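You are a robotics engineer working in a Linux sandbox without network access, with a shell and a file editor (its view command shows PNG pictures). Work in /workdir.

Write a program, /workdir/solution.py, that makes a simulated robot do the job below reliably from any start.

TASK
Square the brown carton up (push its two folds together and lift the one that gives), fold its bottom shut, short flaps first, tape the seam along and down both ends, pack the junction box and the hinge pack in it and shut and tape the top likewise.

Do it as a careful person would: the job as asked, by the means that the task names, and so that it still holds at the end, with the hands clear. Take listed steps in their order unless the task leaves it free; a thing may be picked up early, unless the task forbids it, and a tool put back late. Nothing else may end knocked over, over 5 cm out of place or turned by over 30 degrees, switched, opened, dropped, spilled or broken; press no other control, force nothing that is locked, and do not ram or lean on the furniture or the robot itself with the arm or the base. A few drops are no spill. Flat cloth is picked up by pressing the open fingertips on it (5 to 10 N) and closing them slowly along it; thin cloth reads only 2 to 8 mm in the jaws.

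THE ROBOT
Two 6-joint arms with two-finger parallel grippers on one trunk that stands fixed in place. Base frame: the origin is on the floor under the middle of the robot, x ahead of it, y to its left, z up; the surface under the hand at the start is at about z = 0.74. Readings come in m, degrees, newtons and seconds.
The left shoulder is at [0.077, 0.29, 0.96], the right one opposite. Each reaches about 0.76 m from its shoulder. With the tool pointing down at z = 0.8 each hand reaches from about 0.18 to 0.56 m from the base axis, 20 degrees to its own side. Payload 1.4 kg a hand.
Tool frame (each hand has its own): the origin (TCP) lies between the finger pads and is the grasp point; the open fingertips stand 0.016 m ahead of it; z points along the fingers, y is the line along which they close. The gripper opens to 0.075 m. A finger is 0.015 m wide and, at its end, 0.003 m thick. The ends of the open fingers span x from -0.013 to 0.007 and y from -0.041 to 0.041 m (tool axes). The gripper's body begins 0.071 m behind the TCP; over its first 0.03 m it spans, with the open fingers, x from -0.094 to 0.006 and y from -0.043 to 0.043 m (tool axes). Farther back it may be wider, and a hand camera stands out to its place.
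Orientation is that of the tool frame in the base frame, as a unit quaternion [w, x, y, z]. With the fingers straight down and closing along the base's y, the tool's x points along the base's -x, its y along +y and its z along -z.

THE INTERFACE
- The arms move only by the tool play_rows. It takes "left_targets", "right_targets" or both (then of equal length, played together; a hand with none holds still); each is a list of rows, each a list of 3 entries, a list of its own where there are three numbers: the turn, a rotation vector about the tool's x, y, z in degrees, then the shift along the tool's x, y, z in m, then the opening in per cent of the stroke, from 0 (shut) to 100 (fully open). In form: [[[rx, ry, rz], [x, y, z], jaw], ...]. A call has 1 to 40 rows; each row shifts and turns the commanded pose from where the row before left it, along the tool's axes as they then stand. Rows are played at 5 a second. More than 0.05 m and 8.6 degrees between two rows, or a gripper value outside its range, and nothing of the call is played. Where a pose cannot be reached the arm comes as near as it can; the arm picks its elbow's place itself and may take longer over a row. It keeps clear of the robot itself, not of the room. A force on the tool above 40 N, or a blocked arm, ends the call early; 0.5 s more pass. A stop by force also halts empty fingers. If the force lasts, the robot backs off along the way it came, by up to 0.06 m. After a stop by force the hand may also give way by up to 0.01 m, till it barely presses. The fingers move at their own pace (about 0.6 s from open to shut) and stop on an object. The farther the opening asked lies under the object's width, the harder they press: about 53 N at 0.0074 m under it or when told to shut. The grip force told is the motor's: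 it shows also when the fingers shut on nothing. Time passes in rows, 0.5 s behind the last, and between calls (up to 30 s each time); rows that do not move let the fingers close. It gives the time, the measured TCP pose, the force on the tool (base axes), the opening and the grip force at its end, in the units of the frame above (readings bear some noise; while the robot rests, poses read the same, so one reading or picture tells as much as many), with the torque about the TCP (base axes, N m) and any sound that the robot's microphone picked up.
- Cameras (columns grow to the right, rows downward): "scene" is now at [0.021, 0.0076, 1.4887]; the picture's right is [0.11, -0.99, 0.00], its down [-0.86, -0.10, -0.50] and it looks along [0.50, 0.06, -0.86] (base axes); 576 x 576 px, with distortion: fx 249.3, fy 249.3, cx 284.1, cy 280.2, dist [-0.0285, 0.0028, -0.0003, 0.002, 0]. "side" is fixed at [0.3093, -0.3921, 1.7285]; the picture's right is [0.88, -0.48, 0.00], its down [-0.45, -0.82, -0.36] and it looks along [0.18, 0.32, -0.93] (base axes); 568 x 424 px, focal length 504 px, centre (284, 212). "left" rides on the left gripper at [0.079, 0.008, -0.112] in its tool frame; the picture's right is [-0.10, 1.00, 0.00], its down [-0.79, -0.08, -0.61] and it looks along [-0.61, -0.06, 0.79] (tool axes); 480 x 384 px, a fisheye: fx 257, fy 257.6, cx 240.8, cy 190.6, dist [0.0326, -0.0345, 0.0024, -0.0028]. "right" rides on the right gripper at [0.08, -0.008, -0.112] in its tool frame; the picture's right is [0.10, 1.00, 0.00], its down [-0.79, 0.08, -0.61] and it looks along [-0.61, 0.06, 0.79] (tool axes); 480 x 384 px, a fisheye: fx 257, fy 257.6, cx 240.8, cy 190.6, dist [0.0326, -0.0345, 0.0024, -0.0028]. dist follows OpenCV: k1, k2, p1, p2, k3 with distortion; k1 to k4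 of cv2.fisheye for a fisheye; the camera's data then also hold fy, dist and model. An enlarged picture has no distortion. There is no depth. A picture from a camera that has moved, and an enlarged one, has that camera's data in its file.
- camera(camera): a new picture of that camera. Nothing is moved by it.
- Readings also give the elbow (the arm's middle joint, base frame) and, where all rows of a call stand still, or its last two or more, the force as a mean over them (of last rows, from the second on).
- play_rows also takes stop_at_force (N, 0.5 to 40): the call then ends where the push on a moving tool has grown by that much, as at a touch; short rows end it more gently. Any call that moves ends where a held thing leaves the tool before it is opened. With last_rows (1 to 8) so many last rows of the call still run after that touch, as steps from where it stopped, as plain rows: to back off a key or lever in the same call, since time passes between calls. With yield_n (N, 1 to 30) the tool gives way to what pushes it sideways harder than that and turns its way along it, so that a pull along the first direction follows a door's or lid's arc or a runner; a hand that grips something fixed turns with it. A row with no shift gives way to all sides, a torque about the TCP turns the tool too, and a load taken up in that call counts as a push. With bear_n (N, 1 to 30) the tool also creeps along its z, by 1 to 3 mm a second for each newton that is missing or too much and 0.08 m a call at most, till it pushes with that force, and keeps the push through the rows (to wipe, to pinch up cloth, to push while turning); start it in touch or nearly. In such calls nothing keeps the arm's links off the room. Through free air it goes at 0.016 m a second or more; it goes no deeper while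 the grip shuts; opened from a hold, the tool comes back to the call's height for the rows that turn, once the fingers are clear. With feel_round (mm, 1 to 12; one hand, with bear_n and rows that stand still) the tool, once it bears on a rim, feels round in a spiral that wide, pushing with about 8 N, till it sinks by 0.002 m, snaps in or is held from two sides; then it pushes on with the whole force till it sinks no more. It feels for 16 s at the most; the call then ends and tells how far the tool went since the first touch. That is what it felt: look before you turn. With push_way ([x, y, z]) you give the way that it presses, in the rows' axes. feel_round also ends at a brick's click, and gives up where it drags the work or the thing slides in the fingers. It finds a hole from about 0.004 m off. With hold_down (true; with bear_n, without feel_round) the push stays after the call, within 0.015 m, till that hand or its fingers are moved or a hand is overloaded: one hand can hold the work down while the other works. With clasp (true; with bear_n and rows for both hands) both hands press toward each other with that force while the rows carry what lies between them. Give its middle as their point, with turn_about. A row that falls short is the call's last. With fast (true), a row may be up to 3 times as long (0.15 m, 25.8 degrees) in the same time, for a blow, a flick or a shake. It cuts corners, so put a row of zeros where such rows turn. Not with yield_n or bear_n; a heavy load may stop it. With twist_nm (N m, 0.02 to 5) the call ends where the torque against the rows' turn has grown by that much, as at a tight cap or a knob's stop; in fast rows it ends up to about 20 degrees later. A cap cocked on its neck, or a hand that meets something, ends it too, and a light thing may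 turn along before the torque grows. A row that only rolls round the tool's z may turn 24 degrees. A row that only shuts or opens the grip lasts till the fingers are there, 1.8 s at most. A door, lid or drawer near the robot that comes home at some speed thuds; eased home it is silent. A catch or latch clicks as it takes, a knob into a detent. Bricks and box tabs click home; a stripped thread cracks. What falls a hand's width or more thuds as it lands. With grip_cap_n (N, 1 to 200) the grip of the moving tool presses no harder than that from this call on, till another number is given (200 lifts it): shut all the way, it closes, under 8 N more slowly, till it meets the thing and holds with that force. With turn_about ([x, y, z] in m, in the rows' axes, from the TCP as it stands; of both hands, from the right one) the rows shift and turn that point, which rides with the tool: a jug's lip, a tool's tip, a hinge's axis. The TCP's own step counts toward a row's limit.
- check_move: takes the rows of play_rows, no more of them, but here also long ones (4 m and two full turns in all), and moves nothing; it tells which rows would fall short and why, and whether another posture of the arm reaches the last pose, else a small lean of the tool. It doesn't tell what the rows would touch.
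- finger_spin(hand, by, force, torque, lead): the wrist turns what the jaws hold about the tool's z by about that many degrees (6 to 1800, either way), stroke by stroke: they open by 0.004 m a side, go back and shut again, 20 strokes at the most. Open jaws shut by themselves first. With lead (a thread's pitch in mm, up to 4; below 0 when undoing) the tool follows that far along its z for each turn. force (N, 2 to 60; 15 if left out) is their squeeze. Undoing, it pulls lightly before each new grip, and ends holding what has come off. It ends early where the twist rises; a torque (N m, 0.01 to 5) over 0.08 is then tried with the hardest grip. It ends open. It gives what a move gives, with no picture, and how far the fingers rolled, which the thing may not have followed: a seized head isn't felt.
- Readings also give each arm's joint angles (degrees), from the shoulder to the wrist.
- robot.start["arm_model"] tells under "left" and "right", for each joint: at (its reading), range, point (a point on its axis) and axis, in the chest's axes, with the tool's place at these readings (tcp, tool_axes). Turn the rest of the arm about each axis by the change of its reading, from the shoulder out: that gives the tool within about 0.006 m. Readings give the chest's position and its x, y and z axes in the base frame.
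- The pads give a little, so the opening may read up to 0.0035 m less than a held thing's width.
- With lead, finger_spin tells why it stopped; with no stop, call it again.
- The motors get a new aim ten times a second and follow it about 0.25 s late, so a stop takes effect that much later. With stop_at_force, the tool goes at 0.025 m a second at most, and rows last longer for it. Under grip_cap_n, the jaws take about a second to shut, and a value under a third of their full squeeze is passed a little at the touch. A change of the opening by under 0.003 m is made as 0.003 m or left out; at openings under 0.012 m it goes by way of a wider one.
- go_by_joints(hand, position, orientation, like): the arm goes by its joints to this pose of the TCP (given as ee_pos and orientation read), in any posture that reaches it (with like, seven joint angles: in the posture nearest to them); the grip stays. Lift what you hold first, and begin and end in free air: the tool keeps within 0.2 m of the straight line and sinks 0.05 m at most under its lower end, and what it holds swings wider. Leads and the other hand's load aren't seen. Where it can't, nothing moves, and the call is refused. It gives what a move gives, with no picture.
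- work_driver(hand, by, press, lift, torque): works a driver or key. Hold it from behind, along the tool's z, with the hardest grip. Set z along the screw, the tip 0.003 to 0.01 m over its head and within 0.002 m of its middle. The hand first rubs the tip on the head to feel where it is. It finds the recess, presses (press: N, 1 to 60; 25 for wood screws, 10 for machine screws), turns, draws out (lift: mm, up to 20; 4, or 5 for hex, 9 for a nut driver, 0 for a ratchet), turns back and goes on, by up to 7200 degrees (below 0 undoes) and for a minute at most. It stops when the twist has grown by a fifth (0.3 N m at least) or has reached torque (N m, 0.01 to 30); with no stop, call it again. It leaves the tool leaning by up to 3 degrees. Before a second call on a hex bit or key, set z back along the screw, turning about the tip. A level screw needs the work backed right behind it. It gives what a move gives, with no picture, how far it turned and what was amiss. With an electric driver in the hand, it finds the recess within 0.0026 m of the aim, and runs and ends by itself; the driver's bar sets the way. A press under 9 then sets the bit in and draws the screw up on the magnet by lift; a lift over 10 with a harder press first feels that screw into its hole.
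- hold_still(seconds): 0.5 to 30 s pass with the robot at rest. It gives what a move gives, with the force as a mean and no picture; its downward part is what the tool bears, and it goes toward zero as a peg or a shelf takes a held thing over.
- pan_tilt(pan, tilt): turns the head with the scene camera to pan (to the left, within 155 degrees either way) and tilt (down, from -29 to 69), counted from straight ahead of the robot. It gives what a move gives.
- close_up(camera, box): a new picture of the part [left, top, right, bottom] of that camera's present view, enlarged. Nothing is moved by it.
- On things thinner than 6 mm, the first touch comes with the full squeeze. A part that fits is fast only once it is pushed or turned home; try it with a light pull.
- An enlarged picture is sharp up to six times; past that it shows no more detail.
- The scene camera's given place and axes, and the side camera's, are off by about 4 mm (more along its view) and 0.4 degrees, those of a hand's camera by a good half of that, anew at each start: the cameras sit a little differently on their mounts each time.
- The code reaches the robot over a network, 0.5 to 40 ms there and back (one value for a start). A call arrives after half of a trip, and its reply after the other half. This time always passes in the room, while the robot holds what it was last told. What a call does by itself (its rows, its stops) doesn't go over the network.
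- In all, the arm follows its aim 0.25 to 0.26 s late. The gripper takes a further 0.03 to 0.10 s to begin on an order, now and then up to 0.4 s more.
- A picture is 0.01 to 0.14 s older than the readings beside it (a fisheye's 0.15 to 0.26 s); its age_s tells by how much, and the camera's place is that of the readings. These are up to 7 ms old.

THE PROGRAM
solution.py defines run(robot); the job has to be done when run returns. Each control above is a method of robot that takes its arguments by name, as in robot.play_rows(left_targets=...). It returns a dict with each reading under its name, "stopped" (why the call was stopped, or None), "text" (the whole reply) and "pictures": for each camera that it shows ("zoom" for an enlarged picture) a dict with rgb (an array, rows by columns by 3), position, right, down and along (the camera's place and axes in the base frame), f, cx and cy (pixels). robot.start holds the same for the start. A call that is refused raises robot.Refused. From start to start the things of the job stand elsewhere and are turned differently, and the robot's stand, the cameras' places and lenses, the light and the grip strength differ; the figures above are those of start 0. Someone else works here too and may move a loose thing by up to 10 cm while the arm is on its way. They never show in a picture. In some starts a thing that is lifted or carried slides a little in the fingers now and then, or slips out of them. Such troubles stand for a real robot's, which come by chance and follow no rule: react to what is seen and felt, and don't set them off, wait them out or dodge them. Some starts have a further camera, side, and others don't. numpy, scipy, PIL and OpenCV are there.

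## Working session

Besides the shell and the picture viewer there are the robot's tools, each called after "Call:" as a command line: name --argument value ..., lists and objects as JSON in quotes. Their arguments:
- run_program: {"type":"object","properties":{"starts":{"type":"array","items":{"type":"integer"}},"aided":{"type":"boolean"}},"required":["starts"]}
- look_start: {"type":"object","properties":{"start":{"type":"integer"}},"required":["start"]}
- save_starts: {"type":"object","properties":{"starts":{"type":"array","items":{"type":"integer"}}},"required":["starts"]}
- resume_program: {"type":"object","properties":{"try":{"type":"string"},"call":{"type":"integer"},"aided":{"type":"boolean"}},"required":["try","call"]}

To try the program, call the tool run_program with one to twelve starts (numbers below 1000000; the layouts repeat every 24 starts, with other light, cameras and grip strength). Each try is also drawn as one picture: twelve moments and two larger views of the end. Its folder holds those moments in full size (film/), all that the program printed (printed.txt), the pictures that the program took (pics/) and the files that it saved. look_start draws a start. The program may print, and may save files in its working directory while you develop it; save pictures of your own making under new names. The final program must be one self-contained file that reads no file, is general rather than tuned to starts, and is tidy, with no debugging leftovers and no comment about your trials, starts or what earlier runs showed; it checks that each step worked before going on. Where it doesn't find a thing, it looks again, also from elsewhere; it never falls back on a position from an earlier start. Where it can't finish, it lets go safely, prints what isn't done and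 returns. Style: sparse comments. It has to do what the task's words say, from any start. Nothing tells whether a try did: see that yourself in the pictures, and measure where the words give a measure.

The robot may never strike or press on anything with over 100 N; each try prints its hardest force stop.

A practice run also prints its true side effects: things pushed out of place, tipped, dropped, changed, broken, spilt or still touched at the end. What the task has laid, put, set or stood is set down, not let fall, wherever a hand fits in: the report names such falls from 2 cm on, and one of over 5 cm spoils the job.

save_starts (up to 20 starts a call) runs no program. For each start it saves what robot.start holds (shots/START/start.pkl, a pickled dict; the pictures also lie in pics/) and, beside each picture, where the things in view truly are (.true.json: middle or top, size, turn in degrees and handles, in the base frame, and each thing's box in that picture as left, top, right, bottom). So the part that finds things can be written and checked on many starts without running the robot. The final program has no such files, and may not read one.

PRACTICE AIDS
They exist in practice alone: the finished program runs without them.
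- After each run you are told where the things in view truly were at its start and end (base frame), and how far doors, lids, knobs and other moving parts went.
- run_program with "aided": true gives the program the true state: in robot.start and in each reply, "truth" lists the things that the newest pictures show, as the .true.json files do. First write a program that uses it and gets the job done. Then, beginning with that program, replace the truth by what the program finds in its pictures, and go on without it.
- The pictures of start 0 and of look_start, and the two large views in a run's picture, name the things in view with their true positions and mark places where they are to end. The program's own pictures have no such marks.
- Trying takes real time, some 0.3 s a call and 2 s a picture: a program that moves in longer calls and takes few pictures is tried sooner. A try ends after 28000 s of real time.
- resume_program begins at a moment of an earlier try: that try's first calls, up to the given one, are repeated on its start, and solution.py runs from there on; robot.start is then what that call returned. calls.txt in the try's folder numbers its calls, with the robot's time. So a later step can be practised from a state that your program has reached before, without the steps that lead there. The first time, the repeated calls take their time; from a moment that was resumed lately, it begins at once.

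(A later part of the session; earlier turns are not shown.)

```bash
cd /workdir && cat src/job.py src/bot.py
```

```text
ORIGIN = np.zeros(3)
SIGN = {"left": 1, "right": -1}
PARK = {"left": pose((0.2, 0.47, 1.0), down(50, 10)), "right": pose((0.12, -0.5, 1.0), down(-70, 10))}
SURVEY = ((0.44, 0.12, -0.28, 0.92, 0, 15, 0), (0.33, 0.12, -0.22, 0.97, -20, 30, -20), (0.36, 0.3, -0.48, 0.9, -50, 20, -50),
          (0.48, 0.28, -0.44, 0.88, -85, 5, -85), (0.5, 0.24, -0.2, 0.95, -60, 45, -10), (0.44, 0.2, -0.08, 0.9, -95, 35, -80),
          (0.5, 0.14, -0.12, 0.88, -25, 40, -30), (0.42, -0.04, -0.34, 0.9, -10, 45, -75), (0.42, 0.07, -0.33, 0.9, 55, 20, -20),
          (0.46, 0.26, -0.42, 0.85, -85, 52, -5))
GOODS = {"hinge pack": vec(0.085, 0.05, 0.034) / 2, "junction box": vec(0.102, 0.054, 0.042) / 2}


def drum(radius, middle, *heights):
    return np.array([(x, y, z) for x, y in zip(*arc(radius, np.arange(0, 360, 15))) for z in heights]) + middle


ROLL, ROLLER, NOSE, GUN_MIDDLE = vec(0.126, 0.027, 0), vec(0.2345, -0.0335, 0), vec(0.246, 0, -0.029), vec(0.11, 0.015, 0)
HANDLE = np.r_[CUBE * (0.0625, 0.012, 0.01), CUBE * (0.0625, 0.007, 0.015)] + X * 0.002
PLATE = np.array([(x, y, -0.029) for x, y in ((0.05, -0.015), (0.05, 0.04), (0.16, 0.04), (0.235, -0.04))])
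RED, TAPE, STEEL = 1, 2, 3
GUN_SHAPES = ((HANDLE, RED), (drum(0.036, ROLL, 0.025), RED), (drum(0.013, ROLL, 0.03), RED), (drum(0.036, ROLL, -0.025), RED),
              (drum(0.055, ROLL, -0.024, 0.024), TAPE), (drum(0.012, ROLLER, -0.024, 0.024), TAPE), (PLATE, STEEL))
GUN_SKIN = np.vstack([shape for shape, _ in GUN_SHAPES])
GUN_PARTS = (ORIGIN, (0.064, 0.013, 0.016)), (ROLL, (0.055, 0.055, 0.029)), ((0.21, -0.022, 0), (0.038, 0.025, 0.029))
GUN_TILTS = (0, 0), (-5, 180), (49, -90), (14, -90), (-21, -90), (-6, 90)


def resting(x, z):
    """The gun at an x, y, yaw, pitch and roll with its lowest point at z; its own x runs along the handle to the nose."""
    R = rot(Z, x[2]) @ rot(Y, x[3]) @ rot(X, x[4])
    return pose((x[0], x[1], z - (GUN_SKIN @ R[2]).min()), R)


def draw_gun(cam, G):
    eye, picture = at(inv(G), cam["position"]), np.zeros(cam["rgb"].shape[:2], np.uint8)
    order = lambda middle: (round(middle[2], 3) * eye[2], -np.linalg.norm(middle - eye))
    for shape, stuff in sorted(GUN_SHAPES, key=lambda part: order(part[0].mean(0))):
        cv2.fillConvexPoly(picture, cv2.convexHull(np.int32(project(cam, at(G, shape)) * 16)), stuff, shift=4)
    return picture


def gun_match(cam, seen):
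    """Gives how well the gun at a pose matches the stuffs seen: a score, and its share of the best."""
    stuff = np.uint8(seen["red"] + 2 * seen["tape"] + 3 * seen["wood"])
    worth = (-0.3, 1, -1, -1), (-0.1, -0.5, 0.5, -0.5), (0, -0.5, -0.5, 0)

    def match(G):
        drawn = draw_gun(cam, G)
        tally = cv2.calcHist([drawn, stuff], [0, 1], drawn, [3, 4], [1, 4, 0, 4])
        score = (tally * worth).sum()
        return score, score / max(tally.sum(1) @ np.max(worth, 1), 0.004 * cam["f"] ** 2)
    return match


def planar(x, z):
    return pose((x[0], x[1], z), rot(Z, x[2]))


def corners(solids):
    return [at(P, CUBE * half) for P, half in solids]


class Job:
    def __init__(self, bot):
        self.bot, self.robot = bot, bot.robot
        self.z, self.things, self.carton = 0.74, {}, None

    def move(self, jaws=None, rest=0, **goals):
        self.bot.play(**{s: self.bot.swing(s, T) for s, T in goals.items()}, jaws=jaws, rest=rest)

    def zoom(self, point, size):
        u, v = project(self.scene, point)
        half = size / 2 * self.scene["f"] / ((point - self.scene["position"]) @ self.scene["along"])
        box = np.clip([u - half, v - half, u + half, v + half], 0, self.pixels).round().astype(int).tolist()
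        cam = self.robot.close_up(camera="scene", box=box)["pictures"]["zoom"]
        return placed({k: cam[k] for k in ("rgb", "f", "cx", "cy")}, view(self.scene))

    def look(self, point, size):
        return self.masked(self.zoom(point, size), [part for s in SIDES for part in limbs(s, self.bot.hand(s), self.bot.opening(s))])

    def masked(self, cam, arms):
        """An enlarged picture with masks of what stands on the bench in it."""
        clear, free = 1 - cover(cam, corners([self.leaflet])), 1 - cover(cam, arms)
        bench, above = (cover(cam, [np.r_[self.outline, self.outline + Z * h]]) & free for h in (0, 0.06))
        stuff = kinds(cam["rgb"], self.wood)
        masks = {name: mask * clear for name, mask in stuff.items()}
        self.latest = dict(cam, shade=shade(cam["rgb"]), bench=bench, above=above, pale=stuff["grey"] + stuff["blue"], **masks)
        return self.latest

    def overview(self, y):
        return self.look(vec(0.52, y / 2 - 0.05, self.z), 1.2)

    def glance(self, side):
        mount, wood = self.eyes[side]
        cam = placed(dict(self.robot.camera(camera=side)["pictures"][side].items()), self.bot.hand(side) @ mount)
        return dict(cam, **kinds(cam["rgb"], wood))

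    def chart(self, top):
        """Finds the bench's near left corner and the leaflet in the top view; gives where the bench is bare."""
        self.wood = commonest(tint(top[200:480, 300:900]))
        stuff = kinds(top, self.wood)
        front = front_edge(top, stuff, vec(0.55, -0.15, self.z))
        x, y, _ = np.moveaxis(at(inv(front), grid(self.z)), -1, 0)
        wooden = np.histogram(y, np.arange(0, 1, 0.005), weights=(1 - stuff["grey"] - stuff["blue"]) * (abs(x - 0.25) < 0.25))[0]
        end = 0.005 * np.argmax(wooden < 0.35 * wooden.max())
        self.bench, y = front @ pose(Y * end), y - end
        wood, paper = (cv2.morphologyEx(np.uint8(stuff[kind] * (x > near) * (x < 0.62) * (y < -edge) * (y > -1.1)), cv2.MORPH_OPEN, np.ones((5, 5)))
                       for kind, near, edge in (("wood", 0.005, 0.005), ("grey", 0.2, 0.02)))
        self.outline = np.array([grid(self.z)[i, j] for (j, i), in cv2.convexHull(cv2.findNonZero(wood))])
        outline = max(cv2.findContours(paper, cv2.RETR_EXTERNAL, cv2.CHAIN_APPROX_SIMPLE)[0], key=cv2.contourArea)
        ring = [grid(self.z)[i, j] for (j, i), in cv2.approxPolyDP(cv2.convexHull(outline), 6, True)]
        a, b = max(zip(ring, np.roll(ring, -1, 0)), key=lambda edge: edge[1][1] - edge[0][1])
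        self.foot = pose((a + b) / 2, rot(Z, heading(b - a) - 90))
        self.leaflet = self.foot @ pose(R=rot(Y, 27)) @ pose((0.008, 0, 0.148)), vec(0.012, np.linalg.norm(b - a) / 2 + 0.005, 0.155)
        return (stuff["wood"] > 0) & (x > 0) & (y < 0)

    def survey(self):
        bot = self.bot
        self.move(**PARK)
        self.robot.pan_tilt(pan=-10, tilt=58)
        self.scene = dict(self.robot.camera(camera="scene")["pictures"]["scene"].items())
        self.pixels = len(self.scene["rgb"])
        cams = [self.scene] + [self.zoom(vec(0.52, y, self.z), 0.55) for y in (0.2, -0.48, -0.14)]
        top = mosaic(cams, self.z)
        bare = cv2.medianBlur(np.uint8(self.chart(top)), 9) > 0
        shots, slips = [], {s: [] for s in SIDES}
        for x, *ys, z, yaw, lean, toward in SURVEY:
            goals = {s: pose((x, y, z), down(SIGN[s] * yaw, lean, SIGN[s] * toward)) for s, y in zip(SIDES, ys)}
            near = max(0.05 - clearance(s, T, [self.leaflet], 0.075, bot.cargo[s]) for s, T in goals.items())
            self.move(rest=1, **{s: shifted(T, -X * max(near, 0) * 1.3) for s, T in goals.items()})
            for s in SIDES:
                cam = dict(self.robot.camera(camera=s)["pictures"][s].items())
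                q, mount = ik(s, bot.read(s))[0], inv(bot.read(s)) @ view(cam)
                guess = placed(cam, fk(s, q + np.mean(slips[s] or [0], 0)) @ mount)
                found = locate(guess, top, self.z, bare, (30 if slips[s] else 80, 8, 3))
                if found:
                    shots.append((s, q, mount, cam, *found[1:]))
                    slips[s].append(ik(s, view(found[0]) @ inv(mount))[0] - q)
        if min(map(len, slips.values())) < 3:
            raise Halt("the hand cameras do not make out the bench")
        doubt = [max(1, np.linalg.norm(logm(fk(s, np.mean(slips[s], 0))[:3, :3] @ FLANGE.T)) / 0.055) for s in SIDES]
        self.scene, self.z, bot.errors = calibrate(self.scene, self.z, shots, doubt)
        self.chart(mosaic([placed(cam, view(self.scene)) for cam in cams], self.z))
        self.scene.pop("rgb")
        SLIP.update({s: arm[:6] for s, arm in bot.errors.items()})
        print("calib", [len(s[4]) for s in shots], np.round(doubt, 1), "z", round(self.z, 4), [np.degrees(a[:6]).round(1) for a in bot.errors.values()]); self.shots = shots if hasattr(bot, "fake") else None
        bot.cmd = {s: bot.hand(s) for s in SIDES}
        self.eyes = {s: (nudged(mount, bot.errors[s][18:]), np.median(tint(cam["rgb"])[tuple(np.int32(pixels).T[::-1])], 0))
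                     for s, _, mount, cam, _, pixels in shots[::-1]}
        self.move(**PARK)
        self.G = self.find_gun(self.overview(-0.6))[1]
        cam = self.overview(-0.1)
        self.carton = self.find_flat(self.look(self.find_flat(cam)[:3, 3] - Z * 0.07, 0.5)), 2, np.zeros(8)
        for name in GOODS:
            self.things[name] = self.find_good(cam, name)[1:]
            self.good(name)
        self.gun_place = self.gun()

    def find_flat(self, cam):
        shapes = corners((pose(Z * (SHORT / 2 + BOARD)) @ P, half) for P, half in boards(2, np.zeros(8)))
        weight = cam["card"] - cam["wood"]
        _, x = seek(cam, lambda x: covered(cam, at(planar(x, self.z), shapes), weight), cam["card"], Z * self.z, 0.25, range(-180, 0, 15))
        slots = np.array([(-0.03, v, 0.011) for v in np.r_[0.055:0.11:0.005, -0.11:-0.055:0.005]])
        light = lambda x: np.min([sample(cam, at(planar(x, self.z), slots + X * u)[None])[0].mean() for u in np.arange(-0.004, 0.0041, 0.001)])
        return planar(min(x, x + (0, 0, 180), key=light), self.z + SHORT / 2 + BOARD)

    def find_good(self, cam, name):
        """The junction box is a mirror: only its top differs from the bench."""
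        others = cover(cam, corners((P, half + 0.002) for n, (P, half) in self.things.items() if n != name))
        K, angle, flaps = self.carton
        screened = cover(cam, [board for board in at(K, corners(boards(angle, flaps))) if board[:, 2].max() > self.z + 0.08])
        pale, found = (cam["grey"] + cam["blue"]) * np.float32(0.3 * cam["bench"] + 0.7 * cam["above"]) * (1 - others), []
        blue, printed = cam["blue"] * (cam["shade"][..., :2].sum(-1) < -0.09), name == "hinge pack"
        weight = pale - cam["wood"] + cam["card"] * (1.3 * screened - 1) + blue * (1 if printed else -1)
        for half, doubt in ((GOODS[name], 0), (GOODS[name][[0, 2, 1]], 0.06)):
            def score(x):
                box = at(planar(x, self.z + half[2]), CUBE * half)
                return cv2.mean(weight, cover(cam, [box if printed else box[1::2]]))[0] + contrast(cam, box[[1, 3, 7, 5, 1]])
            clue = pale * cam["bench"] * (1 - screened) * (blue if printed else 1)
            value, x = seek(cam, score, clue, Z * (self.z + 1.6 * half[2]), 0.07, range(0, 180, 15), 3)
            found.append((value - doubt, planar(x, self.z + half[2]), half))
        return max(found, key=lambda one: one[0])

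    def find_gun(self, cam):
        """The gun lying flat or, where the picture is plainly against that, at whatever tilt."""
        seen = kinds(cam["rgb"], self.wood)
        match = gun_match(cam, seen)
        score, share = lambda x: match(resting(x, self.z))[0], lambda x: match(resting(x, self.z))[1]

        def place(tilt, along, size):
            middle = at(resting([0, 0, 0, *tilt], self.z + along / 4), (along, along / 5, 0))
            return np.r_[seek(cam, lambda x: score([*x, *tilt]), seen["red"], middle, size, range(-180, 180, 15))[1], tilt]

        x, steps = place(GUN_TILTS[0], 0.07, 0.2), vec(0.01, 0.01, 4, 12, 15)
        if share(x) < 0.78 and seen["red"].sum() > 100:
            fits = [climb(score, place(tilt, *seed), steps)[1] for tilt in GUN_TILTS for seed in ((0, 0.07), (0.06, 0.2))]
            value, tilted = climb(score, max(fits, key=score), -steps)
            x = tilted if value > 1.08 * score(x) else x
        return share(x), resting(x, self.z)

    def find_carton(self, cam, K, angle, flaps):
        weight, posture = cam["card"] - cam["wood"], pose(Z * K[2, 3], K[:3, :3])
        shapes = at(posture, corners(boards(angle, flaps)))
        score = lambda x, shapes: covered(cam, at(planar(x, 0), shapes), weight) / cam["f"] ** 2
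        _, x = seek(cam, lambda x: score(x, shapes), cam["card"], shapes.mean((0, 1)), 0.22, range(-36, 37, 12))
        x = climb(lambda x: score(x, at(posture, corners(boards(x[3], flaps)))), np.r_[x, angle], vec(0.004, 0.004, 2, 4))[1]
        mask = cover(cam, at(planar(x, 0) @ posture, corners(boards(x[3], flaps))))
        seen = (cam["card"] * mask).sum()
        return (seen - (cam["wood"] * mask).sum()) / max((cam["card"] * (cam["bench"] | mask)).sum(), 0.4 * mask.sum(), 1), planar(x, 0) @ posture, x[3], flaps

    def search(self, name, find, point, size, enough):
        """Looks where the thing was; failing that, over the whole bench with the arms drawn aside, and then from a hand, behind the carton too."""
        found = find(self.look(point, size))
        if found[0] < enough:
            print("!! again", name, found[0])
            self.stand_back()
            found = max((find(self.look(p, size)) for p in (find(self.overview(point[1]))[1][:3, 3], point)), key=lambda one: one[0])
        if np.linalg.norm(found[1][:2, 3] - point[:2]) > size / 4:
            print("!! moved", name); found = find(self.look(found[1][:3, 3], size))
        if found[0] < enough * 1.1: print(f"<{name} {found[0]:.2f}>", end=" ")
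        if found[0] > enough * 0.8:
            return found[1:]
        for p in (point, self.carton[0][:3, 3] + (0.12, 0.06, 0)):
            found = find(self.peer(p)); print("!! peer", round(found[0], 2), found[1][:3, 3].round(3), round(heading(found[1][:3, 0])))
            if found[0] > enough:
                return found[1:]
        raise Halt(f"the {name} is not to be seen")

    def good(self, name):
        self.things[name] = self.search(name, lambda cam: self.find_good(cam, name), self.things[name][0][:3, 3], 0.32, 1.35)
        return self.things[name]

    def gun(self):
        self.G, = self.search("tape gun", self.find_gun, at(self.G, X * 0.06), 0.45, 0.55)
        return self.G

    def see(self, *beliefs):
        """The carton's pose, the angle of its walls and those of its flaps, in whichever believed posture fits best."""
        beliefs = beliefs or [self.carton]
        find = lambda cam: max((self.find_carton(cam, *belief) for belief in beliefs), key=lambda found: found[0])
        K, angle, flaps = self.search("carton", find, beliefs[0][0][:3, 3], 0.46, 0.85)
        if K[1, 0] > 0 and K[2, 1] > 0.7:
            K, flaps = K @ pose((0, 0, arc(SHORT, angle)[1] - SHORT), rot(Y, 180)), flaps[[2, 3, 0, 1, 6, 7, 4, 5]]
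        self.carton = K, angle, flaps
        return self.carton

    def find_flaps(self, cam, K, angle, flaps):
        """The upper flaps' angles; a short flap under a folded long one counts as shut."""
        found = flaps.copy()
        for i in (4, 6, 5, 7) * 2:
            if i % 2:
                options = [90] if max(found[[4, 6]]) > 24 else range(0, 106, 3)
            else:
                options = [*(range(39, 52, 3) if i == 6 and found[4] > 80 else range(-33, 64, 3)), 90]
            found[i] = self.find_flap(cam, K, angle, bent(found, {i: flaps[i]}), i, options)
        return found

    def see_flaps(self):
        for _ in range(2):
            K, angle, flaps = self.see()
            if min(flaps[4:]) > 85 and self.taped(-0.01, 0.01) > 0.8:
                break
            self.carton = K, angle, self.find_flaps(self.latest, K, angle, flaps); print("flaps", self.carton[2][4:])
            if abs(self.carton[2] - flaps)[::2].max() < 8:
                break

    def taped(self, start, end):
        """The share of this stretch of the seam that is redder than the card beside it, or gleams."""
        K, cam = self.carton[0], self.latest
        strips = at(K, [[(u, HEIGHT, k * v) for u in np.linspace(start, last, 40)] for v, last in ((0.008, end), (0.048, 0.09)) for k in (-1, 1)])
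        red, light = (sample(cam, strips, cam[layer])[0][..., 0] for layer in ("shade", "rgb"))
        share = np.mean((red[:2] > np.median(red[2:]) + 0.05) | (light[:2] > np.median(light[2:]) * 1.09)); print("taped", round(share, 2))
        return share

    def find_flap(self, cam, K, angle, flaps, i, options):
        """An upper flap's angle by the edges between the boards; near the believed one unless the picture is plainly against that."""
        (below, beside), weight = edges(cam), (cam["card"] - cam["wood"]) / 10
        sheets = [(K @ P, half + X * BOARD) for P, half in boards(angle, bent(flaps, {i: 0}))]
        P, half = sheets.pop(4 + i)
        layers = np.array([0 * weight] + [nearness(cam, *sheet) for sheet in sheets])
        front, others = layers.max(0), np.uint8(layers.argmax(0))

        def score(a):
            faces = np.where(nearness(cam, P @ pose(-Y * FLAP / 2, rot(X, a)) @ pose(Y * FLAP / 2), half) > front, np.uint8(99), others)
            borders = below[1:][faces[1:] != faces[:-1]].sum() + beside[:, 1:][faces[:, 1:] != faces[:, :-1]].sum()
            return borders + weight[faces > 0].sum() + 40 / (1 + ((a - flaps[i]) / 15) ** 2)
        return max(options, key=score)


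SIDES = ("left", "right")


def friction(q):
    weight = 0.92 * np.sin(q[1]) + 0.58 * np.cos(q[1] + q[2] - FORE_BEND) + 0.15 * np.cos(q[1:4].sum())
    return np.radians([0.28, 0.21 + abs(weight), 0.85, 1.0, 0.8, 0.8])


class Halt(Exception):
    """The job cannot go on."""


class Stopped(Halt):
    """A move was cut short."""


def nearest(side, T):
    """T, or where a joint's limit forbids it, the fingertips in their place and the hand turned as little as may be."""
    q, margin = ik(side, T)
    if margin > 0.5:
        return T
    miss = lambda P: np.r_[at(P - T, TIP), 0.03 * logm(P[:3, :3] @ T[:3, :3].T)]
    bounds = LOW + SLIP[side] + 0.01, HIGH + SLIP[side] - 0.01
    fit = least_squares(lambda q: miss(fk(side, q)), np.clip(q, *bounds), bounds=bounds); margin < -5 and print(f"!{side[0]}{margin:.0f}", end=" ")
    if np.linalg.norm(fit.fun) > 0.015:
        raise Stopped("out of reach")
    return fk(side, fit.x)


class Bot:
    def __init__(self, robot):
        self.robot = robot
        self.last = robot.start
        self.errors = {s: np.zeros(18) for s in SIDES}
        self.cmd = {s: self.hand(s) for s in SIDES}
        self.sent = {s: self.read(s) for s in SIDES}
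        self.drag = {s: np.zeros(6) for s in SIDES}
        self.jaw = {s: 100.0 for s in SIDES}
        self.load = {s: (0.0, TIP) for s in SIDES}
        self.cargo = {s: np.zeros((0, 3)) for s in SIDES}
        self.rips, self.adrift = 0, set()

    def read(self, side):
        w, x, y, z = self.last[side + "_orientation"]
        return pose(self.last[side + "_ee_pos"], Rotation.from_quat([x, y, z, w]).as_matrix())

    def hand(self, side):
        return truer(side, ik(side, self.read(side))[0], self.errors[side])

    def opening(self, side):
        return self.last[side + "_opening"]

    def force(self, side):
        return vec(*self.last.get(side + "_mean force", self.last[side + "_force"]))

    def line(self, side, *goals, speed=0.12, spin=35, start=None):
        path, A = [], self.cmd[side] if start is None else start
        for B in goals:
            n = int(np.ceil(max(np.linalg.norm(B[:3, 3] - A[:3, 3]) / (0.2 * speed),
                                np.degrees(np.linalg.norm(logm(A[:3, :3].T @ B[:3, :3]))) / (0.2 * spin), 1)))
            path += [blend(A, B, (i + 1) / n) for i in range(n)]
            A = B
        return path

    def swing(self, side, B, start=None):
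        A = self.cmd[side] if start is None else start
        ends = ik(side, A)[0], ik(side, B)[0]
        path = np.array([fk(side, q) for q in np.linspace(*ends, 9)])
        steps = np.diff(path, axis=0)
        n = int(8 * max(np.linalg.norm(steps[:, :3, 3], axis=1).max() / 0.04, np.linalg.norm(steps[:, :3, :3], axis=(1, 2)).max() / 0.18))
        return [fk(side, q) for q in np.linspace(*ends, n + 2)[1:-1]] + [B]

    def play(self, left=None, right=None, jaws=None, rest=0, **options):
        """Follows the paths, leading each joint by its friction."""
        paths = {s: [nearest(s, T) for T in p] for s, p in zip(SIDES, (left, right)) if p is not None}
        for s, value in (jaws or {}).items():
            self.jaw[s] = float(value)
            paths.setdefault(s, [self.cmd[s]])
        state = {s: (self.cmd[s], self.sent[s], self.drag[s]) for s in paths}
        rows = []
        for i in range(max(map(len, paths.values())) + rest):
            new, parts = {}, 1
            for s, (aim, sent, drag) in state.items():
                T = paths[s][min(i, len(paths[s]) - 1)]
                q = joints(s, T, self.errors[s])
                drag = np.clip(drag + (q - joints(s, aim, self.errors[s])) / 0.003, -1, 1)
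                sag = levers(s, q, self.load[s][1])[:, 2] * self.load[s][0] / STIFF
                new[s] = T, fk(s, np.clip(q + sag + friction(q) * drag, LOW + 0.01, HIGH - 0.01)), drag
                D = inv(sent) @ new[s][1]
                parts = max(parts, int(np.linalg.norm(D[:3, 3]) / 0.049) + 1, int(np.linalg.norm(logm(D[:3, :3])) / 0.148) + 1)
            rows += [{s: (blend(state[s][0], new[s][0], k / parts), blend(state[s][1], new[s][1], k / parts), new[s][2]) for s in paths}
                     for k in range(1, parts + 1)]
            state = new
        for first in range(0, len(rows), 40):
            chunk, args = rows[first:first + 40], {}
            for s in paths:
                sent = [self.sent[s]] + [row[s][1] for row in chunk]
                steps = [inv(P) @ Q for P, Q in zip(sent, sent[1:])]
                args[s + "_targets"] = [[np.degrees(logm(D[:3, :3])).tolist(), D[:3, 3].tolist(), self.jaw[s]] for D in steps]
            self.last = self.robot.play_rows(**args, **options)
            short = {s: v for s in paths for k, v in self.last.items() if s in k and "out of reach" in k}
            self.rips += len(re.findall(r"\brip", self.last["text"]))
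            for s in paths:
                self.cmd[s], self.sent[s], self.drag[s] = chunk[-1][s]
            self.after()
            why = self.last["stopped"]; (why or short) and print("!! stopped", str(why or short)[:120])
            if short and (first + 40 < len(rows) or max(map(float, re.findall(r"short by ([\d.]+) m", str(short))), default=1) > 0.015):
                why = why or "out of reach"
            self.adrift |= set(SIDES if why else short)
            for s in sorted(self.adrift):
                self.reaim(s)
            if why:
                raise Stopped(why)

    def reaim(self, side):
        """A stop leaves the arm's aim unknown; this makes it the measured pose."""
        self.cmd[side], self.sent[side], self.drag[side] = self.hand(side), self.read(side), np.zeros(6)
        position, orientation, like = (list(map(float, self.last[side + key])) for key in ("_ee_pos", "_orientation", "_joint angles"))
        with suppress(self.robot.Refused):
            self.last = self.robot.go_by_joints(hand=side, position=position, orientation=orientation, like=like); self.after()
            self.adrift.remove(side)

    def after(self):
        pass

    def go(self, side, *goals, jaw=None, speed=0.12, spin=35, **options):
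        self.play(**{side: self.line(side, *goals, speed=speed, spin=spin)}, jaws=None if jaw is None else {side: jaw}, **options)

    def grip(self, side, jaw, **options):
        self.play(jaws={side: jaw}, rest=2, **options)

    def settle(self, rounds=2, **goals):
        for _ in range(rounds):
            self.play(**{s: self.line(s, shifted(self.cmd[s], at(T, TIP) - at(self.hand(s), TIP))) for s, T in goals.items()}, rest=1)
```

```bash
cd /workdir && cat src/move.py src/turn.py src/work.py src/main.py && sed -n 1,110p src/dev.py
```

```text
REST = {s: pose((0.36, k * 0.27 - 0.05, 1.03), down(-k * 15, 35)) for s, k in SIGN.items()}
TRUNK, BENCH = (pose(Z * 0.7), vec(0.155, 0.33, 0.22)), 1.21


def tries(count, trouble):
    """Counts the tries at a step and halts the job when they are used up."""
    yield from range(count)
    raise Halt(trouble)


class Mover(Job):
    """Moves the hands clear of what is known to stand on the bench."""

    knocks = 0

    def fixtures(self):
        return [self.leaflet] + [(self.G @ pose(p), vec(*half)) for p, half in GUN_PARTS]

    def wall(self):
        return self.bench @ pose(-Y * (BENCH + 0.1)), vec(1, 0.1, 1)

    def upright(self):
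        return self.carton[0][2, 1] > 0.7

    def block(self, margin=0.0):
        """The room that the open carton takes while it stands."""
        return [(self.carton[0], vec(LONG, 0.24, SHORT) / 2 + margin)] if self.upright() else []

    def around(self, *carton, but=None):
        solids = [(pose((0.5, 0, self.z - 0.1)), vec(1, 1, 0.1)), TRUNK, self.wall()]
        solids += self.fixtures()[:1 if but == "gun" else None] + [solid for name, solid in self.things.items() if name != but]
        if carton:
            K, angle, flaps = carton
            solids += [(K @ P, half) for n, (P, half) in enumerate(boards(angle, flaps)) if n - 4 != but]
        return solids

    def route(self, side, B, solids, jaw):
        """Of a few ways to B, the one least likely to touch anything or to run a joint into its limit."""
        bot = self.bot
        A, openings = bot.cmd[side], (bot.opening(side), max(jaw * 0.00075, bot.opening(side) * bool(len(bot.cargo[side]))))
        best = np.inf, None
        clear = lambda T, up, back: shifted(T @ pose(-Z * back), Z * up)
        lifts = (0, 0.05), (0.06, 0), (0.06, 0.05), (0.13, 0), (0.1, 0.09)
        ways = [[]] + [[clear(T, *lift) for T in ends] for lift in lifts for ends in ((A,), (B,), (A, B))]
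        ways += [[*way[:1], REST[side], *way[1:]] for way in ways[::3]]
        for way in ways:
            path = [A]
            for T in way + [B]:
                path += bot.swing(side, T, path[-1])
            risk = 0.03 * len(path)
            if risk < best[0]:
                fine = np.linspace(path[:-1], path[1:], 3, endpoint=False).reshape(-1, 4, 4)
                gap = np.min([clearance(side, fine, solids, opening, bot.cargo[side]) for opening in openings], 0)
                risk += np.exp(-gap / 0.008).sum() + 0.1 * np.maximum(4 - ik(side, np.array(path))[1], 0).sum()
                best = min(best, (risk, path[1:], gap.min()), key=lambda found: found[0])
        if best[0] > 4 or best[2] < 0: print("!! route", side, round(best[0], 1), round(best[2] * 1000))
        return best[1]

    def travel(self, solids, jaws=None, **goals):
        self.bot.play(**{s: self.route(s, T, solids, (jaws or {}).get(s, self.bot.jaw[s])) for s, T in goals.items()}, jaws=jaws, rest=1)

    def stand_back(self):
        self.travel(self.around(*self.carton), **PARK)

    def rest(self):
        self.travel(self.around(*self.carton), **REST)

    def aim(self, side, point, away, tilt=0):
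        """Brings a hand's camera as nearly over a point as is easy, to see it so many degrees above the picture's middle."""
        solids, out = self.around(*self.carton), heading(point - BASE[side])
        views = np.array([pose(point, down(spin, slant, out)) @ pose(-Z * away, rot(X, -tilt))
                          for slant in range(0, 40, 6) for spin in range(0, 360, 20)]) @ inv(self.eyes[side][0])
        self.travel(solids, {side: 100}, **{**PARK, side: views[ease(side, views, solids, 0.075).clip(max=0.3).argmax()]})

    def peer(self, point):
        """An enlarged picture past the fingers of the nearer hand, tinted like those of the head."""
        bot, side = self.bot, "left" if point[1] > -0.1 else "right"
        self.aim(side, point, 0.48, 25)
        cam = self.robot.close_up(camera=side, box=[110, 0, 370, 260])["pictures"]["zoom"]
        red, green = self.wood - self.eyes[side][1]
        picture = dict({k: cam[k] for k in ("f", "cx", "cy")}, rgb=np.uint8(np.minimum(cam["rgb"] * np.exp([red, 0, -green]), 255)))
        cam = self.masked(placed(picture, bot.hand(side) @ inv(bot.read(side)) @ view(cam)), limbs(side, bot.hand(side), bot.opening(side))[:3])
        self.stand_back()
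        return cam

    def recover(self):
        """Lets go of the card and draws both hands back."""
        bot = self.bot
        for s in SIDES:
            with suppress(Stopped):
                bot.load[s], bot.cargo[s] = (0.0, TIP), np.zeros((0, 3))
                bot.go(s, bot.hand(s))
                if not bot.jaw[s] and bot.opening(s) > 0.001:
                    bot.grip(s, min(100, bot.opening(s) / 0.00075 + 25))
                bot.go(s, shifted(bot.hand(s) @ pose(-Z * 0.025), Z * 0.035), speed=0.06)
        with suppress(Stopped):
            self.rest()

    @contextmanager
    def guarded(self):
        try:
            yield
        except Stopped as why:
            print("!! recover", str(why)[:30])
            self.knocks += bool(re.search("blocked|limit", str(why)))
            if self.knocks > 3:
                raise Halt("the arm keeps meeting something") from why
            self.recover()


CORNERED = -133


def cornering(side, middle, yaw, gap, force=0.0):
    """The open hand astride the corner on its side of the shut, standing carton."""
    C = pose(middle, rot(Z, wrap(yaw + 90, 180) - 90 + 180 * (side == "left")))
    inward = heading(C[:3, 0]) - 135
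    off = np.clip(wrap(-SIGN[side] * 65 - inward), -16, 16)
    p = at(C, (LONG / 2 + BOARD, SHORT / 2 + BOARD, HEIGHT - 0.028)) + rot(Z, inward - off) @ X * 0.0375 - rot(Z, inward) @ X * (gap + 0.004)
    return pressing(side, tip(p, down(inward + off, 52)), rot(Z, inward - 10) @ X * force) if force else tip(p, down(inward + off, 52))


class Turner(Squarer):
    """Stands the carton up, turns it and lays it down."""

    drag = 1.0

    def tip_up(self, K, angle, flaps, spot, yaws):
        """Tips the lying carton up by the upper flap of one end and stands it at a spot."""
        bot, i = self.bot, 6 if K[2, 2] > 0 else 4
        if flaps[i] < -5:
            flaps = bent(flaps, {i: self.find_flap(self.latest, K, angle, flaps, i, range(-45, 1, 3))}); print("flap", flaps[i])
        shape = boards(angle, flaps)
        facing = heading(-K[:3, 1])
        foot = pose((*at(K, -Y * (HEIGHT if flaps[0] > 45 else CREASES[0] + FLAP))[:2], self.z), rot(Z, facing))
        carton = lambda F, tilt: F @ pose(R=rot(Y, tilt)) @ inv(foot) @ K
        options = [(s, g, k) for s in (-0.05, -0.025, 0, 0.025, 0.05) for g in range(-45, 50, 15) for k in (1, -1)]
        grips = np.array([shape[4 + i][0] @ pose((s, FLAP / 2 - 0.032, 0), frame(rot(Z, g) @ -Y, k * Z)) for s, g, k in options])

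        def hands(F, tilt, out=0.0):
            T = carton(F, np.clip(tilt, 30, 62)) @ grips
            T[:, :, 3] = (carton(F, tilt) @ pose(shape[4 + i][0][:3, 1] * out) @ grips)[:, :, 3]
            return T @ pose(-TIP)

        best = -np.inf,
        for yaw in yaws:
            goal = pose(spot, rot(Z, facing + wrap(yaw + 90 - facing, 180))) @ pose(-X * (SHORT / 2 + BOARD))
            for side in SIDES:
                score = np.min([ease(side, hands(F, tilt, out), self.around(carton(F, tilt), angle, flaps, but=i), 0.04)
                                for F, tilt, out in ((foot, 0, 0.06), (foot, 0, 0), (foot, 30, 0), (goal, 62, 0), (goal, 90, 0), (goal, 90, 0.05))], 0)
                score = np.minimum(score, 1) - [abs(s) * 4 + abs(g) / 200 + abs(yaw - yaws[0]) / 100 for s, g, _ in options]
                if score.max() > best[0]:
                    best = score.max(), side, score.argmax(), goal
        score, side, n, goal = best; print("stand", round(score, 2), side, options[n], heading(goal[:3, 0]).round())
        hand = lambda *state: hands(*state)[n]
        self.travel(self.around(K, angle, flaps), {side: 85}, **{**REST, side: hand(foot, 0, 0.06)})
        self.carton = carton(goal, 90), angle, bent(flaps, {i: 0})
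        bot.go(side, hand(foot, 0), speed=0.06); st("in", side)
        bot.play(**{side: [hand(foot, tilt) for tilt in range(3, 31, 3)]}, jaws={side: 66}); st("raised", side)
        bot.grip(side, 0, grip_cap_n=45); st("pinch", side)
        if bot.opening(side) < 0.001:
            raise Stopped("the flap is not in the hand")
        bot.go(side, hand(shifted(foot, Z * 0.025), 30), hand(shifted(goal, Z * 0.025), 62), speed=0.08, spin=25); st("over", side)
        bot.go(side, hand(goal, 62), speed=0.04); st("down", side)
        bot.grip(side, 30); st("loose", side)
        bot.play(**{side: [hand(goal, tilt) for tilt in range(64, 91, 2)]}, jaws={side: 45}); st("stood", side)
        bot.go(side, hand(goal, 90, 0.05), jaw=60, speed=0.06); st("free", side)
        self.rest()

    def stroke(self, K, angle, flaps, by):
        """Turns the shut carton on the spot with a fingertip on each of two opposite walls."""
        bot, sense = self.bot, np.sign(by)
        yaw = heading(K[:3, 0])
        first = -90 - 14 * sense + wrap(yaw + 90 + 14 * sense, 90)
        by = sense * min(abs(by), 48 - sense * (first + 90))
        out, along = (LONG / 2 + BOARD, 0.04) if abs(wrap(first - yaw, 180)) < 45 else (SHORT / 2 + BOARD, 0.055)
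        turns = np.linspace(0, by, 3 + int(abs(by) / 5))
        paths = {}
        for s in SIDES:
            walls = [pose(K[:3, 3], rot(Z, first + t + 180 * (s == "left"))) for t in turns]
            point = lambda n, gap: at(walls[n], (out + gap, sense * along, HEIGHT - 0.025))
            stations = [(point(n, 0.004), self.around(pose(K[:3, 3], rot(Z, turns[n]) @ K[:3, :3]), angle, flaps)) for n in (0, len(turns) // 2, -1)]
            R, _ = attitude(s, stations, like=down(-SIGN[s] * 75, 55)); _ < 0.4 and print("!! att", s, round(_, 2))
            paths[s] = [pressing(s, touch(point(n, gap), walls[n][:3, 0], R), -walls[n][:3, 0] * (0 if gap else self.drag))
                        for n, gap in [(0, 0.022)] + [(n, 0) for n in range(len(turns))] + [(-1, 0.022)]]
        self.travel(self.around(K, angle, flaps), dict.fromkeys(SIDES, 0), **{s: p[0] for s, p in paths.items()}); st("ready", *SIDES)
        bot.play(**{s: bot.line(s, p[1], speed=0.05) + p[2:-1] + p[-2:-1] + bot.line(s, p[-1], start=p[-2]) for s, p in paths.items()}); st(f"turned {yaw + by:.0f}", *SIDES)
        self.carton = nudged(K, vec(0, 0, 0, 0, 0, np.radians(by) * 0.8)), angle, flaps
        return by

    def centre(self, K, angle, flaps, spot, by):
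        """Takes the shut carton's left and right corner between the open fingers and slides it to a spot."""
        bot, yaw = self.bot, heading(K[:3, 0])
        shift = np.r_[spot[:2] - K[:2, 3], 0]
        steps = np.linspace(0, 1, 3 + int(max(abs(by) / 4, np.linalg.norm(shift) / 0.01)))
        way = [(0, 0.055, 0)] + [(t, 0, 1 + self.drag) for t in steps] + [(1, 0.065, 0)]
        paths = {s: [cornering(s, K[:3, 3] + t * shift, yaw + t * by, gap, force) for t, gap, force in way] for s in SIDES}
        self.travel(self.around(K, angle, flaps), dict.fromkeys(SIDES, 100), **{s: p[0] for s, p in paths.items()}); st("ready", *SIDES)
        bot.play(**{s: bot.line(s, p[1], speed=0.06) for s, p in paths.items()}); st("clamped", *SIDES)
        bot.play(**{s: p[2:-1] for s, p in paths.items()}, rest=1); st("moved", *SIDES)
        bot.play(**{s: bot.line(s, p[-1], speed=0.08) for s, p in paths.items()}); st(f"centred {yaw + by:.0f} {spot}", *SIDES)
        self.carton = nudged(K, vec(*shift, 0, 0, np.radians(by))), angle, flaps

    def turn(self, spot, by, slack=1.0):
        """Turns the standing carton, and slides it back to the spot while its corners stand right for that."""
        K, angle, flaps = self.carton
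        for n in tries(16, "the carton does not turn"):
            yaw, tried, loose = heading(K[:3, 0]), 0, slack + n // 10
            away = np.linalg.norm((spot[:2] - K[:2, 3]) / (0.025, 0.045)) > loose or K[0, 3] < min(spot[0], 0.435) - 0.012 * loose
            turned, slant = abs(by) < 7 * loose, wrap(yaw - CORNERED, 180)
            if turned and not away:
                return
            due = away and -21 < slant < 35
            with self.guarded():
                if due and (abs(slant) < 8 or min(ik(s, cornering(s, K[:3, 3], yaw, gap))[1] for s in SIDES for gap in (0, 0.055)) > -2):
                    tried = np.clip(slant + by, -17, 25) - slant
                    self.centre(K, angle, flaps, spot, tried)
                else:
                    tried = self.stroke(K, angle, flaps, -slant if turned or due else by)
            K, angle, flaps = self.see()
            by -= tried + wrap(heading(K[:3, 0]) - yaw - tried, 180)

    def topple(self, K, angle, flaps):
        """Lays the upside-down carton on its side: the left hand tips it, the right one stops its foot and then lets it down."""
        bot = self.bot
        tall, wide = HEIGHT + CREASES[0] + FLAP, SHORT + 2 * BOARD
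        foot = pose((*K[:2, 3], self.z), rot(Z, -90 + wrap(heading(K[:3, 0]), 180))) @ pose(X * wide / 2)
        tilted = lambda a: foot @ pose(R=rot(Y, a))
        solids = lambda a: self.around(tilted(a) @ inv(foot) @ K, angle, flaps)
        spots = dict(push=(vec(-wide, 0, tall - 0.025), -X), stop=(vec(0, 0, 0.006), X), catch=(vec(-0.095, 0, tall), Z))
        place = lambda name, a, gap: at(tilted(a), spots[name][0] + spots[name][1] * gap)
        L, _ = attitude("left", [(place("push", a, 0.004), solids(a)) for a in (0, 45)], like=down(-70, 55))
        R, _ = attitude("right", [(place("stop", 0, 0.004), solids(20))], like=down(70, 58) @ rot(Z, -90))
        level = np.array([rot(tilted(68)[:3, 2], spin) @ down(heading(-foot[:3, 0]), lean) for spin in (0, -15, 15, -30, 30, -45, 45) for lean in (45, 35, 25)])
        C, _ = attitude("right", [(place("catch", a, 0.01), solids(a)) for a in (40, 75)], 0.05, like=level[0], among=level); print("catch", round(_, 2))
        finger = lambda name, a, gap=0.0: touch(place(name, a, gap), tilted(a)[:3, :3] @ spots[name][1], dict(push=L, stop=R, catch=C)[name])
        self.travel(solids(0), dict.fromkeys(SIDES, 0), left=finger("push", 0, 0.025), right=shifted(finger("stop", 0, 0.025), Z * 0.02))
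        bot.play(left=bot.line("left", finger("push", 0, 0.008), speed=0.05),
                 right=bot.line("right", finger("stop", 0, 0.015), finger("stop", 0, 0.004), speed=0.05)); st("ready", *SIDES)
        self.carton = tilted(90) @ inv(foot) @ K, angle, flaps
        bot.play(left=[finger("push", a) for a in range(0, 23, 2)]); st("tilted", *SIDES)
        out = shifted(finger("stop", 0, 0.11), Z * 0.04)
        bot.go("right", out)
        bot.go("right", shifted(out, Z * 0.19), shifted(finger("catch", 60), Z * 0.05), finger("catch", 42, 0.008), jaw=66); st("catch", *SIDES)
        bot.play(left=[finger("push", a) for a in range(24, 45, 2)]); st("tipped", *SIDES)
        for r in (range(42, 60, 3), range(60, 76, 3)):
            bot.play(left=bot.line("left", finger("push", 44, 0.04)), right=[finger("catch", a) for a in r]); st("down", *SIDES)
        bot.go("right", shifted(finger("catch", 75), foot[:3, 0] * 0.08 + Z * 0.01)); st("free", *SIDES)
        self.rest()

    def turn_to(self, spot, yaw, slack=1.0):
        self.turn(spot, wrap(yaw - heading(self.carton[0][:3, 0]), 180), slack)

    def stand(self, spot, yaws):
        """Stands the lying carton up, with the end on top that counted as its bottom."""
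        self.carton = upended(*self.carton)
        for _ in tries(4, "the carton does not stand up"):
            lying = self.carton
            with self.guarded():
                self.tip_up(*lying, spot, yaws)
            self.see(self.carton, lying)
            if self.upright():
                return

    def lay_down(self):
        for _ in tries(4, "the carton does not lie down"):
            self.turn_to(self.spot + Y * 0.05, -177)
            standing = self.carton
            with self.guarded():
                self.topple(*standing)
            self.see(self.carton, standing)
            if not self.upright():
                return


class Work(Taper):
    """The steps of the job."""

    def choose_spot(self, gap):
        """Where the carton is to stand: in good reach of both hands, with room to turn it and to lay it down to the right."""
        spots = grid(self.z)[200:440:4, 480:880:8].reshape(-1, 3)
        lacks = (0.11 - at(inv(self.bench), spots)[:, 0], gap - distance(spots, [self.leaflet]), 0.115 - distance(spots - Y * 0.14, self.fixtures()[1:]))
        inward = np.clip(0.12 - at(inv(self.bench), (0.42, -0.27, 0))[0], 0, 0.025)  # keeps the gun over the bench, too
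        strain = np.linalg.norm((spots[:, :2] - (0.475 + inward, -0.04)) / (0.03, 0.06), axis=1)
        return spots[np.argmin(strain + (np.maximum(lacks, 0) ** 2).sum(0) / 0.012 ** 2)]

    def prepare(self):
        self.survey()
        self.spot, self.site = self.choose_spot(0.19), self.choose_spot(0.155); print("spot", self.spot, self.site)

    def shut_bottom(self):
        self.stand(self.site + X * 0.01, (-106, -98))
        self.seal()

    def turn_over(self):
        self.lay_down()
        self.stand(self.site, (-55, -45, -35))

    def fill(self):
        self.pack("hinge pack", -1)
        self.pack("junction box", 1)
        self.drag = 2.0

    def steps(self):
        return [("find the things", self.prepare), ("square the carton", self.square), ("shut and tape the bottom", self.shut_bottom),
                ("turn the carton over", self.turn_over), ("pack the goods", self.fill), ("shut and tape the top", self.seal)]


def run(robot):
    work = Work(Bot(robot))
    steps = work.steps()
    try:
        while steps:
            steps[0][1]()
            steps.pop(0)
    except Exception as why:
        print(f"Stopped because {why}. Not done: {', '.join(name for name, _ in steps)}.")
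        if work.carton is None:
            return
        with suppress(Halt, robot.Refused):
            work.recover()
    with suppress(Halt, robot.Refused):
        work.stand_back()


import copy, pickle, time, os, json
np.set_printoptions(precision=4, suppress=True, linewidth=200)


class Counter:
    def __init__(self, robot, n):
        self._r, self.n, self.start, self.Refused = robot, n, robot.start, robot.Refused

    def __getattr__(self, name):
        f = getattr(self._r, name)
        def call(**k):
            self.n += 1
            if self.n > globals().get("CAP", 1300): raise RuntimeError("cap")
            return f(**k)
        return call


class Dev(Bot):
    job = None

    def __init__(self, robot):
        st = globals().get("RESUME")
        Bot.__init__(self, Counter(robot, st["n"] if st else 0))
        self.log, self.truth, self.cams = [], {}, {}
        if st:
            self.cmd = {s: np.array(v) for s, v in st["cmd"].items()}
            self.sent = {s: np.array(v) for s, v in st["sent"].items()}
            self.drag = {s: np.array(v) for s, v in st["drag"].items()}
            self.jaw = st["jaw"]
            self.truth = st["truth"]
            self.errors, self.load = {s: np.r_[v, np.zeros(12)][:18] for s, v in st["offset"].items()}, st["load"]
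        self.note(robot.start); SLIP.update({s: a[:6] for s, a in self.errors.items()})

    def note(self, r):
        self.fresh = set()
        for t in r.get("truth", []) or []:
            n = t["name"].replace("brown carton ", "")
            self.truth[n] = t
            self.fresh.add(n)

    def after(self):
        self.note(self.last)
        self.log.append(dict(n=self.robot.n, offset=dict(self.errors), load=dict(self.load), job=copy.deepcopy({k: v for k, v in vars(self.job).items() if k not in ("bot", "robot", "top", "latest")}) if self.job else None, cmd={s: T.tolist() for s, T in self.cmd.items()}, sent={s: T.tolist() for s, T in self.sent.items()}, drag={s: T.tolist() for s, T in self.drag.items()}, jaw=dict(self.jaw), truth=dict(self.truth), fresh=list(self.fresh),
                             r={k: v for k, v in self.last.items() if k not in ("pictures", "truth")}))
        pickle.dump(self.log, open("log.pkl", "wb"))
        extra = [l for l in self.last["text"].split("\n") if not re.match(r"(left|right)[_ ](ee_pos|orientation|force|mean force|torque|opening|finger_force|joint|elbow)|chest|head|clock|stopped in|stops so far", l)]
        if extra:
            print(*[e.replace("heard: ", "*") for e in extra], end=" ")

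    def show(self, tag, *sides):
        print(f"[{self.robot.n}] {tag}", end="")
        for s in sides:
            M, C = self.hand(s), self.cmd[s]
            print(f" {s[0].upper()}: p", M[:3, 3].round(3), "dp", ((M[:3, 3] - C[:3, 3]) * 1000).round(0).astype(int),
                  "F", self.force(s).round(0).astype(int), "op", round(self.opening(s) * 1000, 1), end="")
        print()

    def carton(self):
        T = self.truth
        f = lambda n: (("%d" if n in self.fresh else "(%d)") % T[n]["now"]) if n in T else "?"
        c = T.get("inside", {})
        print("     walls", f("left wall"), f("right wall"), f("back wall"), "| bot LRFB", *[f(s + " bottom flap") for s in ("left", "right", "front", "back")],
              "| top", *[f(s + " top flap") for s in ("left", "right", "front", "back")], "|", c.get("top"), c.get("yaw"),
              *([T["brown carton"]["centre"], T["brown carton"]["tilt"]] if "brown carton" in self.fresh else []))

    def zoom(self, cam, P, size):
        if cam not in self.cams or cam in SIDES:
            self.cams[cam] = {k: v for k, v in self.robot.camera(camera=cam)["pictures"][cam].items()}
        c = self.cams[cam]
        u = project(c, P)
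        h = size / 2 * c["f"] / ((np.asarray(P) - c["position"]) @ c["along"])
        H, W = c["rgb"].shape[:2]
        box = [max(0, u[0] - h), max(0, u[1] - h), min(W, u[0] + h), min(H, u[1] + h)]
        try:
            r = self.robot.close_up(camera=cam, box=[int(round(v)) for v in box])
        except self.robot.Refused as e:
            print("zoom refused", e); return
        self.note(r)
        r["pictures"]["zoom"]["rgb"]
        return r["pictures"]["zoom"]

    def head(self, P):
        d = np.asarray(P) - vec(0, 0, 1.5)
        self.last = self.robot.pan_tilt(pan=float(np.degrees(np.arctan2(d[1], d[0]))), tilt=float(min(68, np.degrees(np.arctan2(-d[2], np.hypot(*d[:2]))))))
        self.cams.pop("scene", None)
        self.after()


def quiet(fn):
    """Sends the prints to out.txt."""
    def run(robot):
        import contextlib, traceback
        with open("out.txt", "w") as f, contextlib.redirect_stdout(f):
            try:
                fn(robot)
            except Exception:
                traceback.print_exc(file=f)
    return run


def flat(b):
    c=b.truth["inside"]; z=b.truth["junction box"]["foot_top_z"][0]
    return pose([c["top"][0],c["top"][1],z],rot(Z,c["yaw"]))@pose([0,0.0397,0]), c["yaw"]


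def gunframe(b):
    g = b.truth["red tape gun"]
    return pose(g["handles"][0], rot(Z, g["yaw"]))
```

```bash
cd /workdir && ls runs/169_start250 runs/169_start250/pics | tail -60; cat runs/169_start250/printed.txt; sed -n 110,258p src/dev.py | grep -n "def " ; ls tools
```

```text
407_left.json
407_left.png
419_left.json
419_left.png
421_zoom.json
421_zoom.png
422_zoom.json
422_zoom.png
424_zoom.json
424_zoom.png
425_zoom.json
425_zoom.png
427_left.json
427_left.png
439_left.json
439_left.png
441_zoom.json
441_zoom.png
442_zoom.json
442_zoom.png
443_zoom.json
443_zoom.png
446_zoom.json
446_zoom.png
463_zoom.json
463_zoom.png
475_zoom.json
475_zoom.png
477_zoom.json
477_zoom.png
478_zoom.json
478_zoom.png
479_zoom.json
479_zoom.png
480_zoom.json
480_zoom.png
487_zoom.json
487_zoom.png
496_zoom.json
496_zoom.png
498_zoom.json
498_zoom.png
499_zoom.json
499_zoom.png
500_zoom.json
500_zoom.png
501_zoom.json
501_zoom.png
510_zoom.json
510_zoom.png
512_zoom.json
512_zoom.png
513_zoom.json
513_zoom.png
514_zoom.json
514_zoom.png
515_zoom.json
515_zoom.png
523_zoom.json
523_zoom.png
Stopped because stopped in row 5 (right hand): the held thing left the tool; the commanded pose is now the measured one. Not done: shut and tape the top.
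4:def guntruth(b):
7:    def err(w):
16:def cartontruth(b):
44:    def zoom(self, point, size):
46:        def spy(**k):
52:    def look(self, point, size):
57:    def see(self, *beliefs):
69:    def truly(self):
76:def begin(robot):
84:    def st(tag, *sides):
95:    def snap(size=0.45, cam="side", P=None):
97:    def gh(j):
103:    def gt(name, s=None, pad=None):
112:def GR(h, a):
117:def gst(b, tag):
126:def gs(b, e):
133:def bare(c):
137:def gv(j, cam, G, x):
141:def gd(j, cam, K, u):
145:def gi(j, far, hand, H, new):
berth.py
calib.py
calib2.py
data.py
dry.py
ends.py
final.py
flaps.py
fr.py
fric.py
goods.py
gunfit.py
guns.py
gunset.py
holdfit.py
holdset.py
last.sh
layouts.pkl
lib.py
mk.py
mklay.py
mont.py
near.py
off.py
ortho.py
park.py
put.py
roll.py
s1.py
s2.py
s3.py
shots.py
sub.py
sum.py
tips.py
```

```bash
cd /workdir && cat tools/mont.py | head -30; cd runs/169_start250/pics && python3 - <<'E'
from PIL import Image, ImageDraw
ns=[463,475,477,480,487,496,498,501,510,512,515,523]
W=400
im=Image.new('RGB',(W*4,W*3))
for k,n in enumerate(ns):
    a=Image.open(f'{n}_zoom.png').convert('RGB').resize((W,W)); ImageDraw.Draw(a).text((4,4),str(n),fill=(255,0,0))
    im.paste(a,(k%4*W,k//4*W))
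im.save('/workdir/v/a.png')
E
```

```text
import sys
from PIL import Image, ImageDraw
def mont(files,out,cols=3,h=420):
    ims=[]
    for f in files:
        im=Image.open(f).convert('RGB') if isinstance(f,str) else f
        im=im.resize((int(im.width*h/im.height),h),Image.LANCZOS)
        if isinstance(f,str): ImageDraw.Draw(im).text((3,3),'/'.join(f.split('/')[-3:]).replace('pics/','').replace('.png',''),fill=(255,255,0))
        ims.append(im)
    w=max(i.width for i in ims); rows=(len(ims)+cols-1)//cols
    M=Image.new('RGB',(w*min(cols,len(ims)),h*rows))
    for k,i in enumerate(ims): M.paste(i,((k%cols)*w,(k//cols)*h))
    M.save(out)
if __name__=='__main__':
    mont(sys.argv[4:],sys.argv[1],int(sys.argv[2]),int(sys.argv[3]))
```

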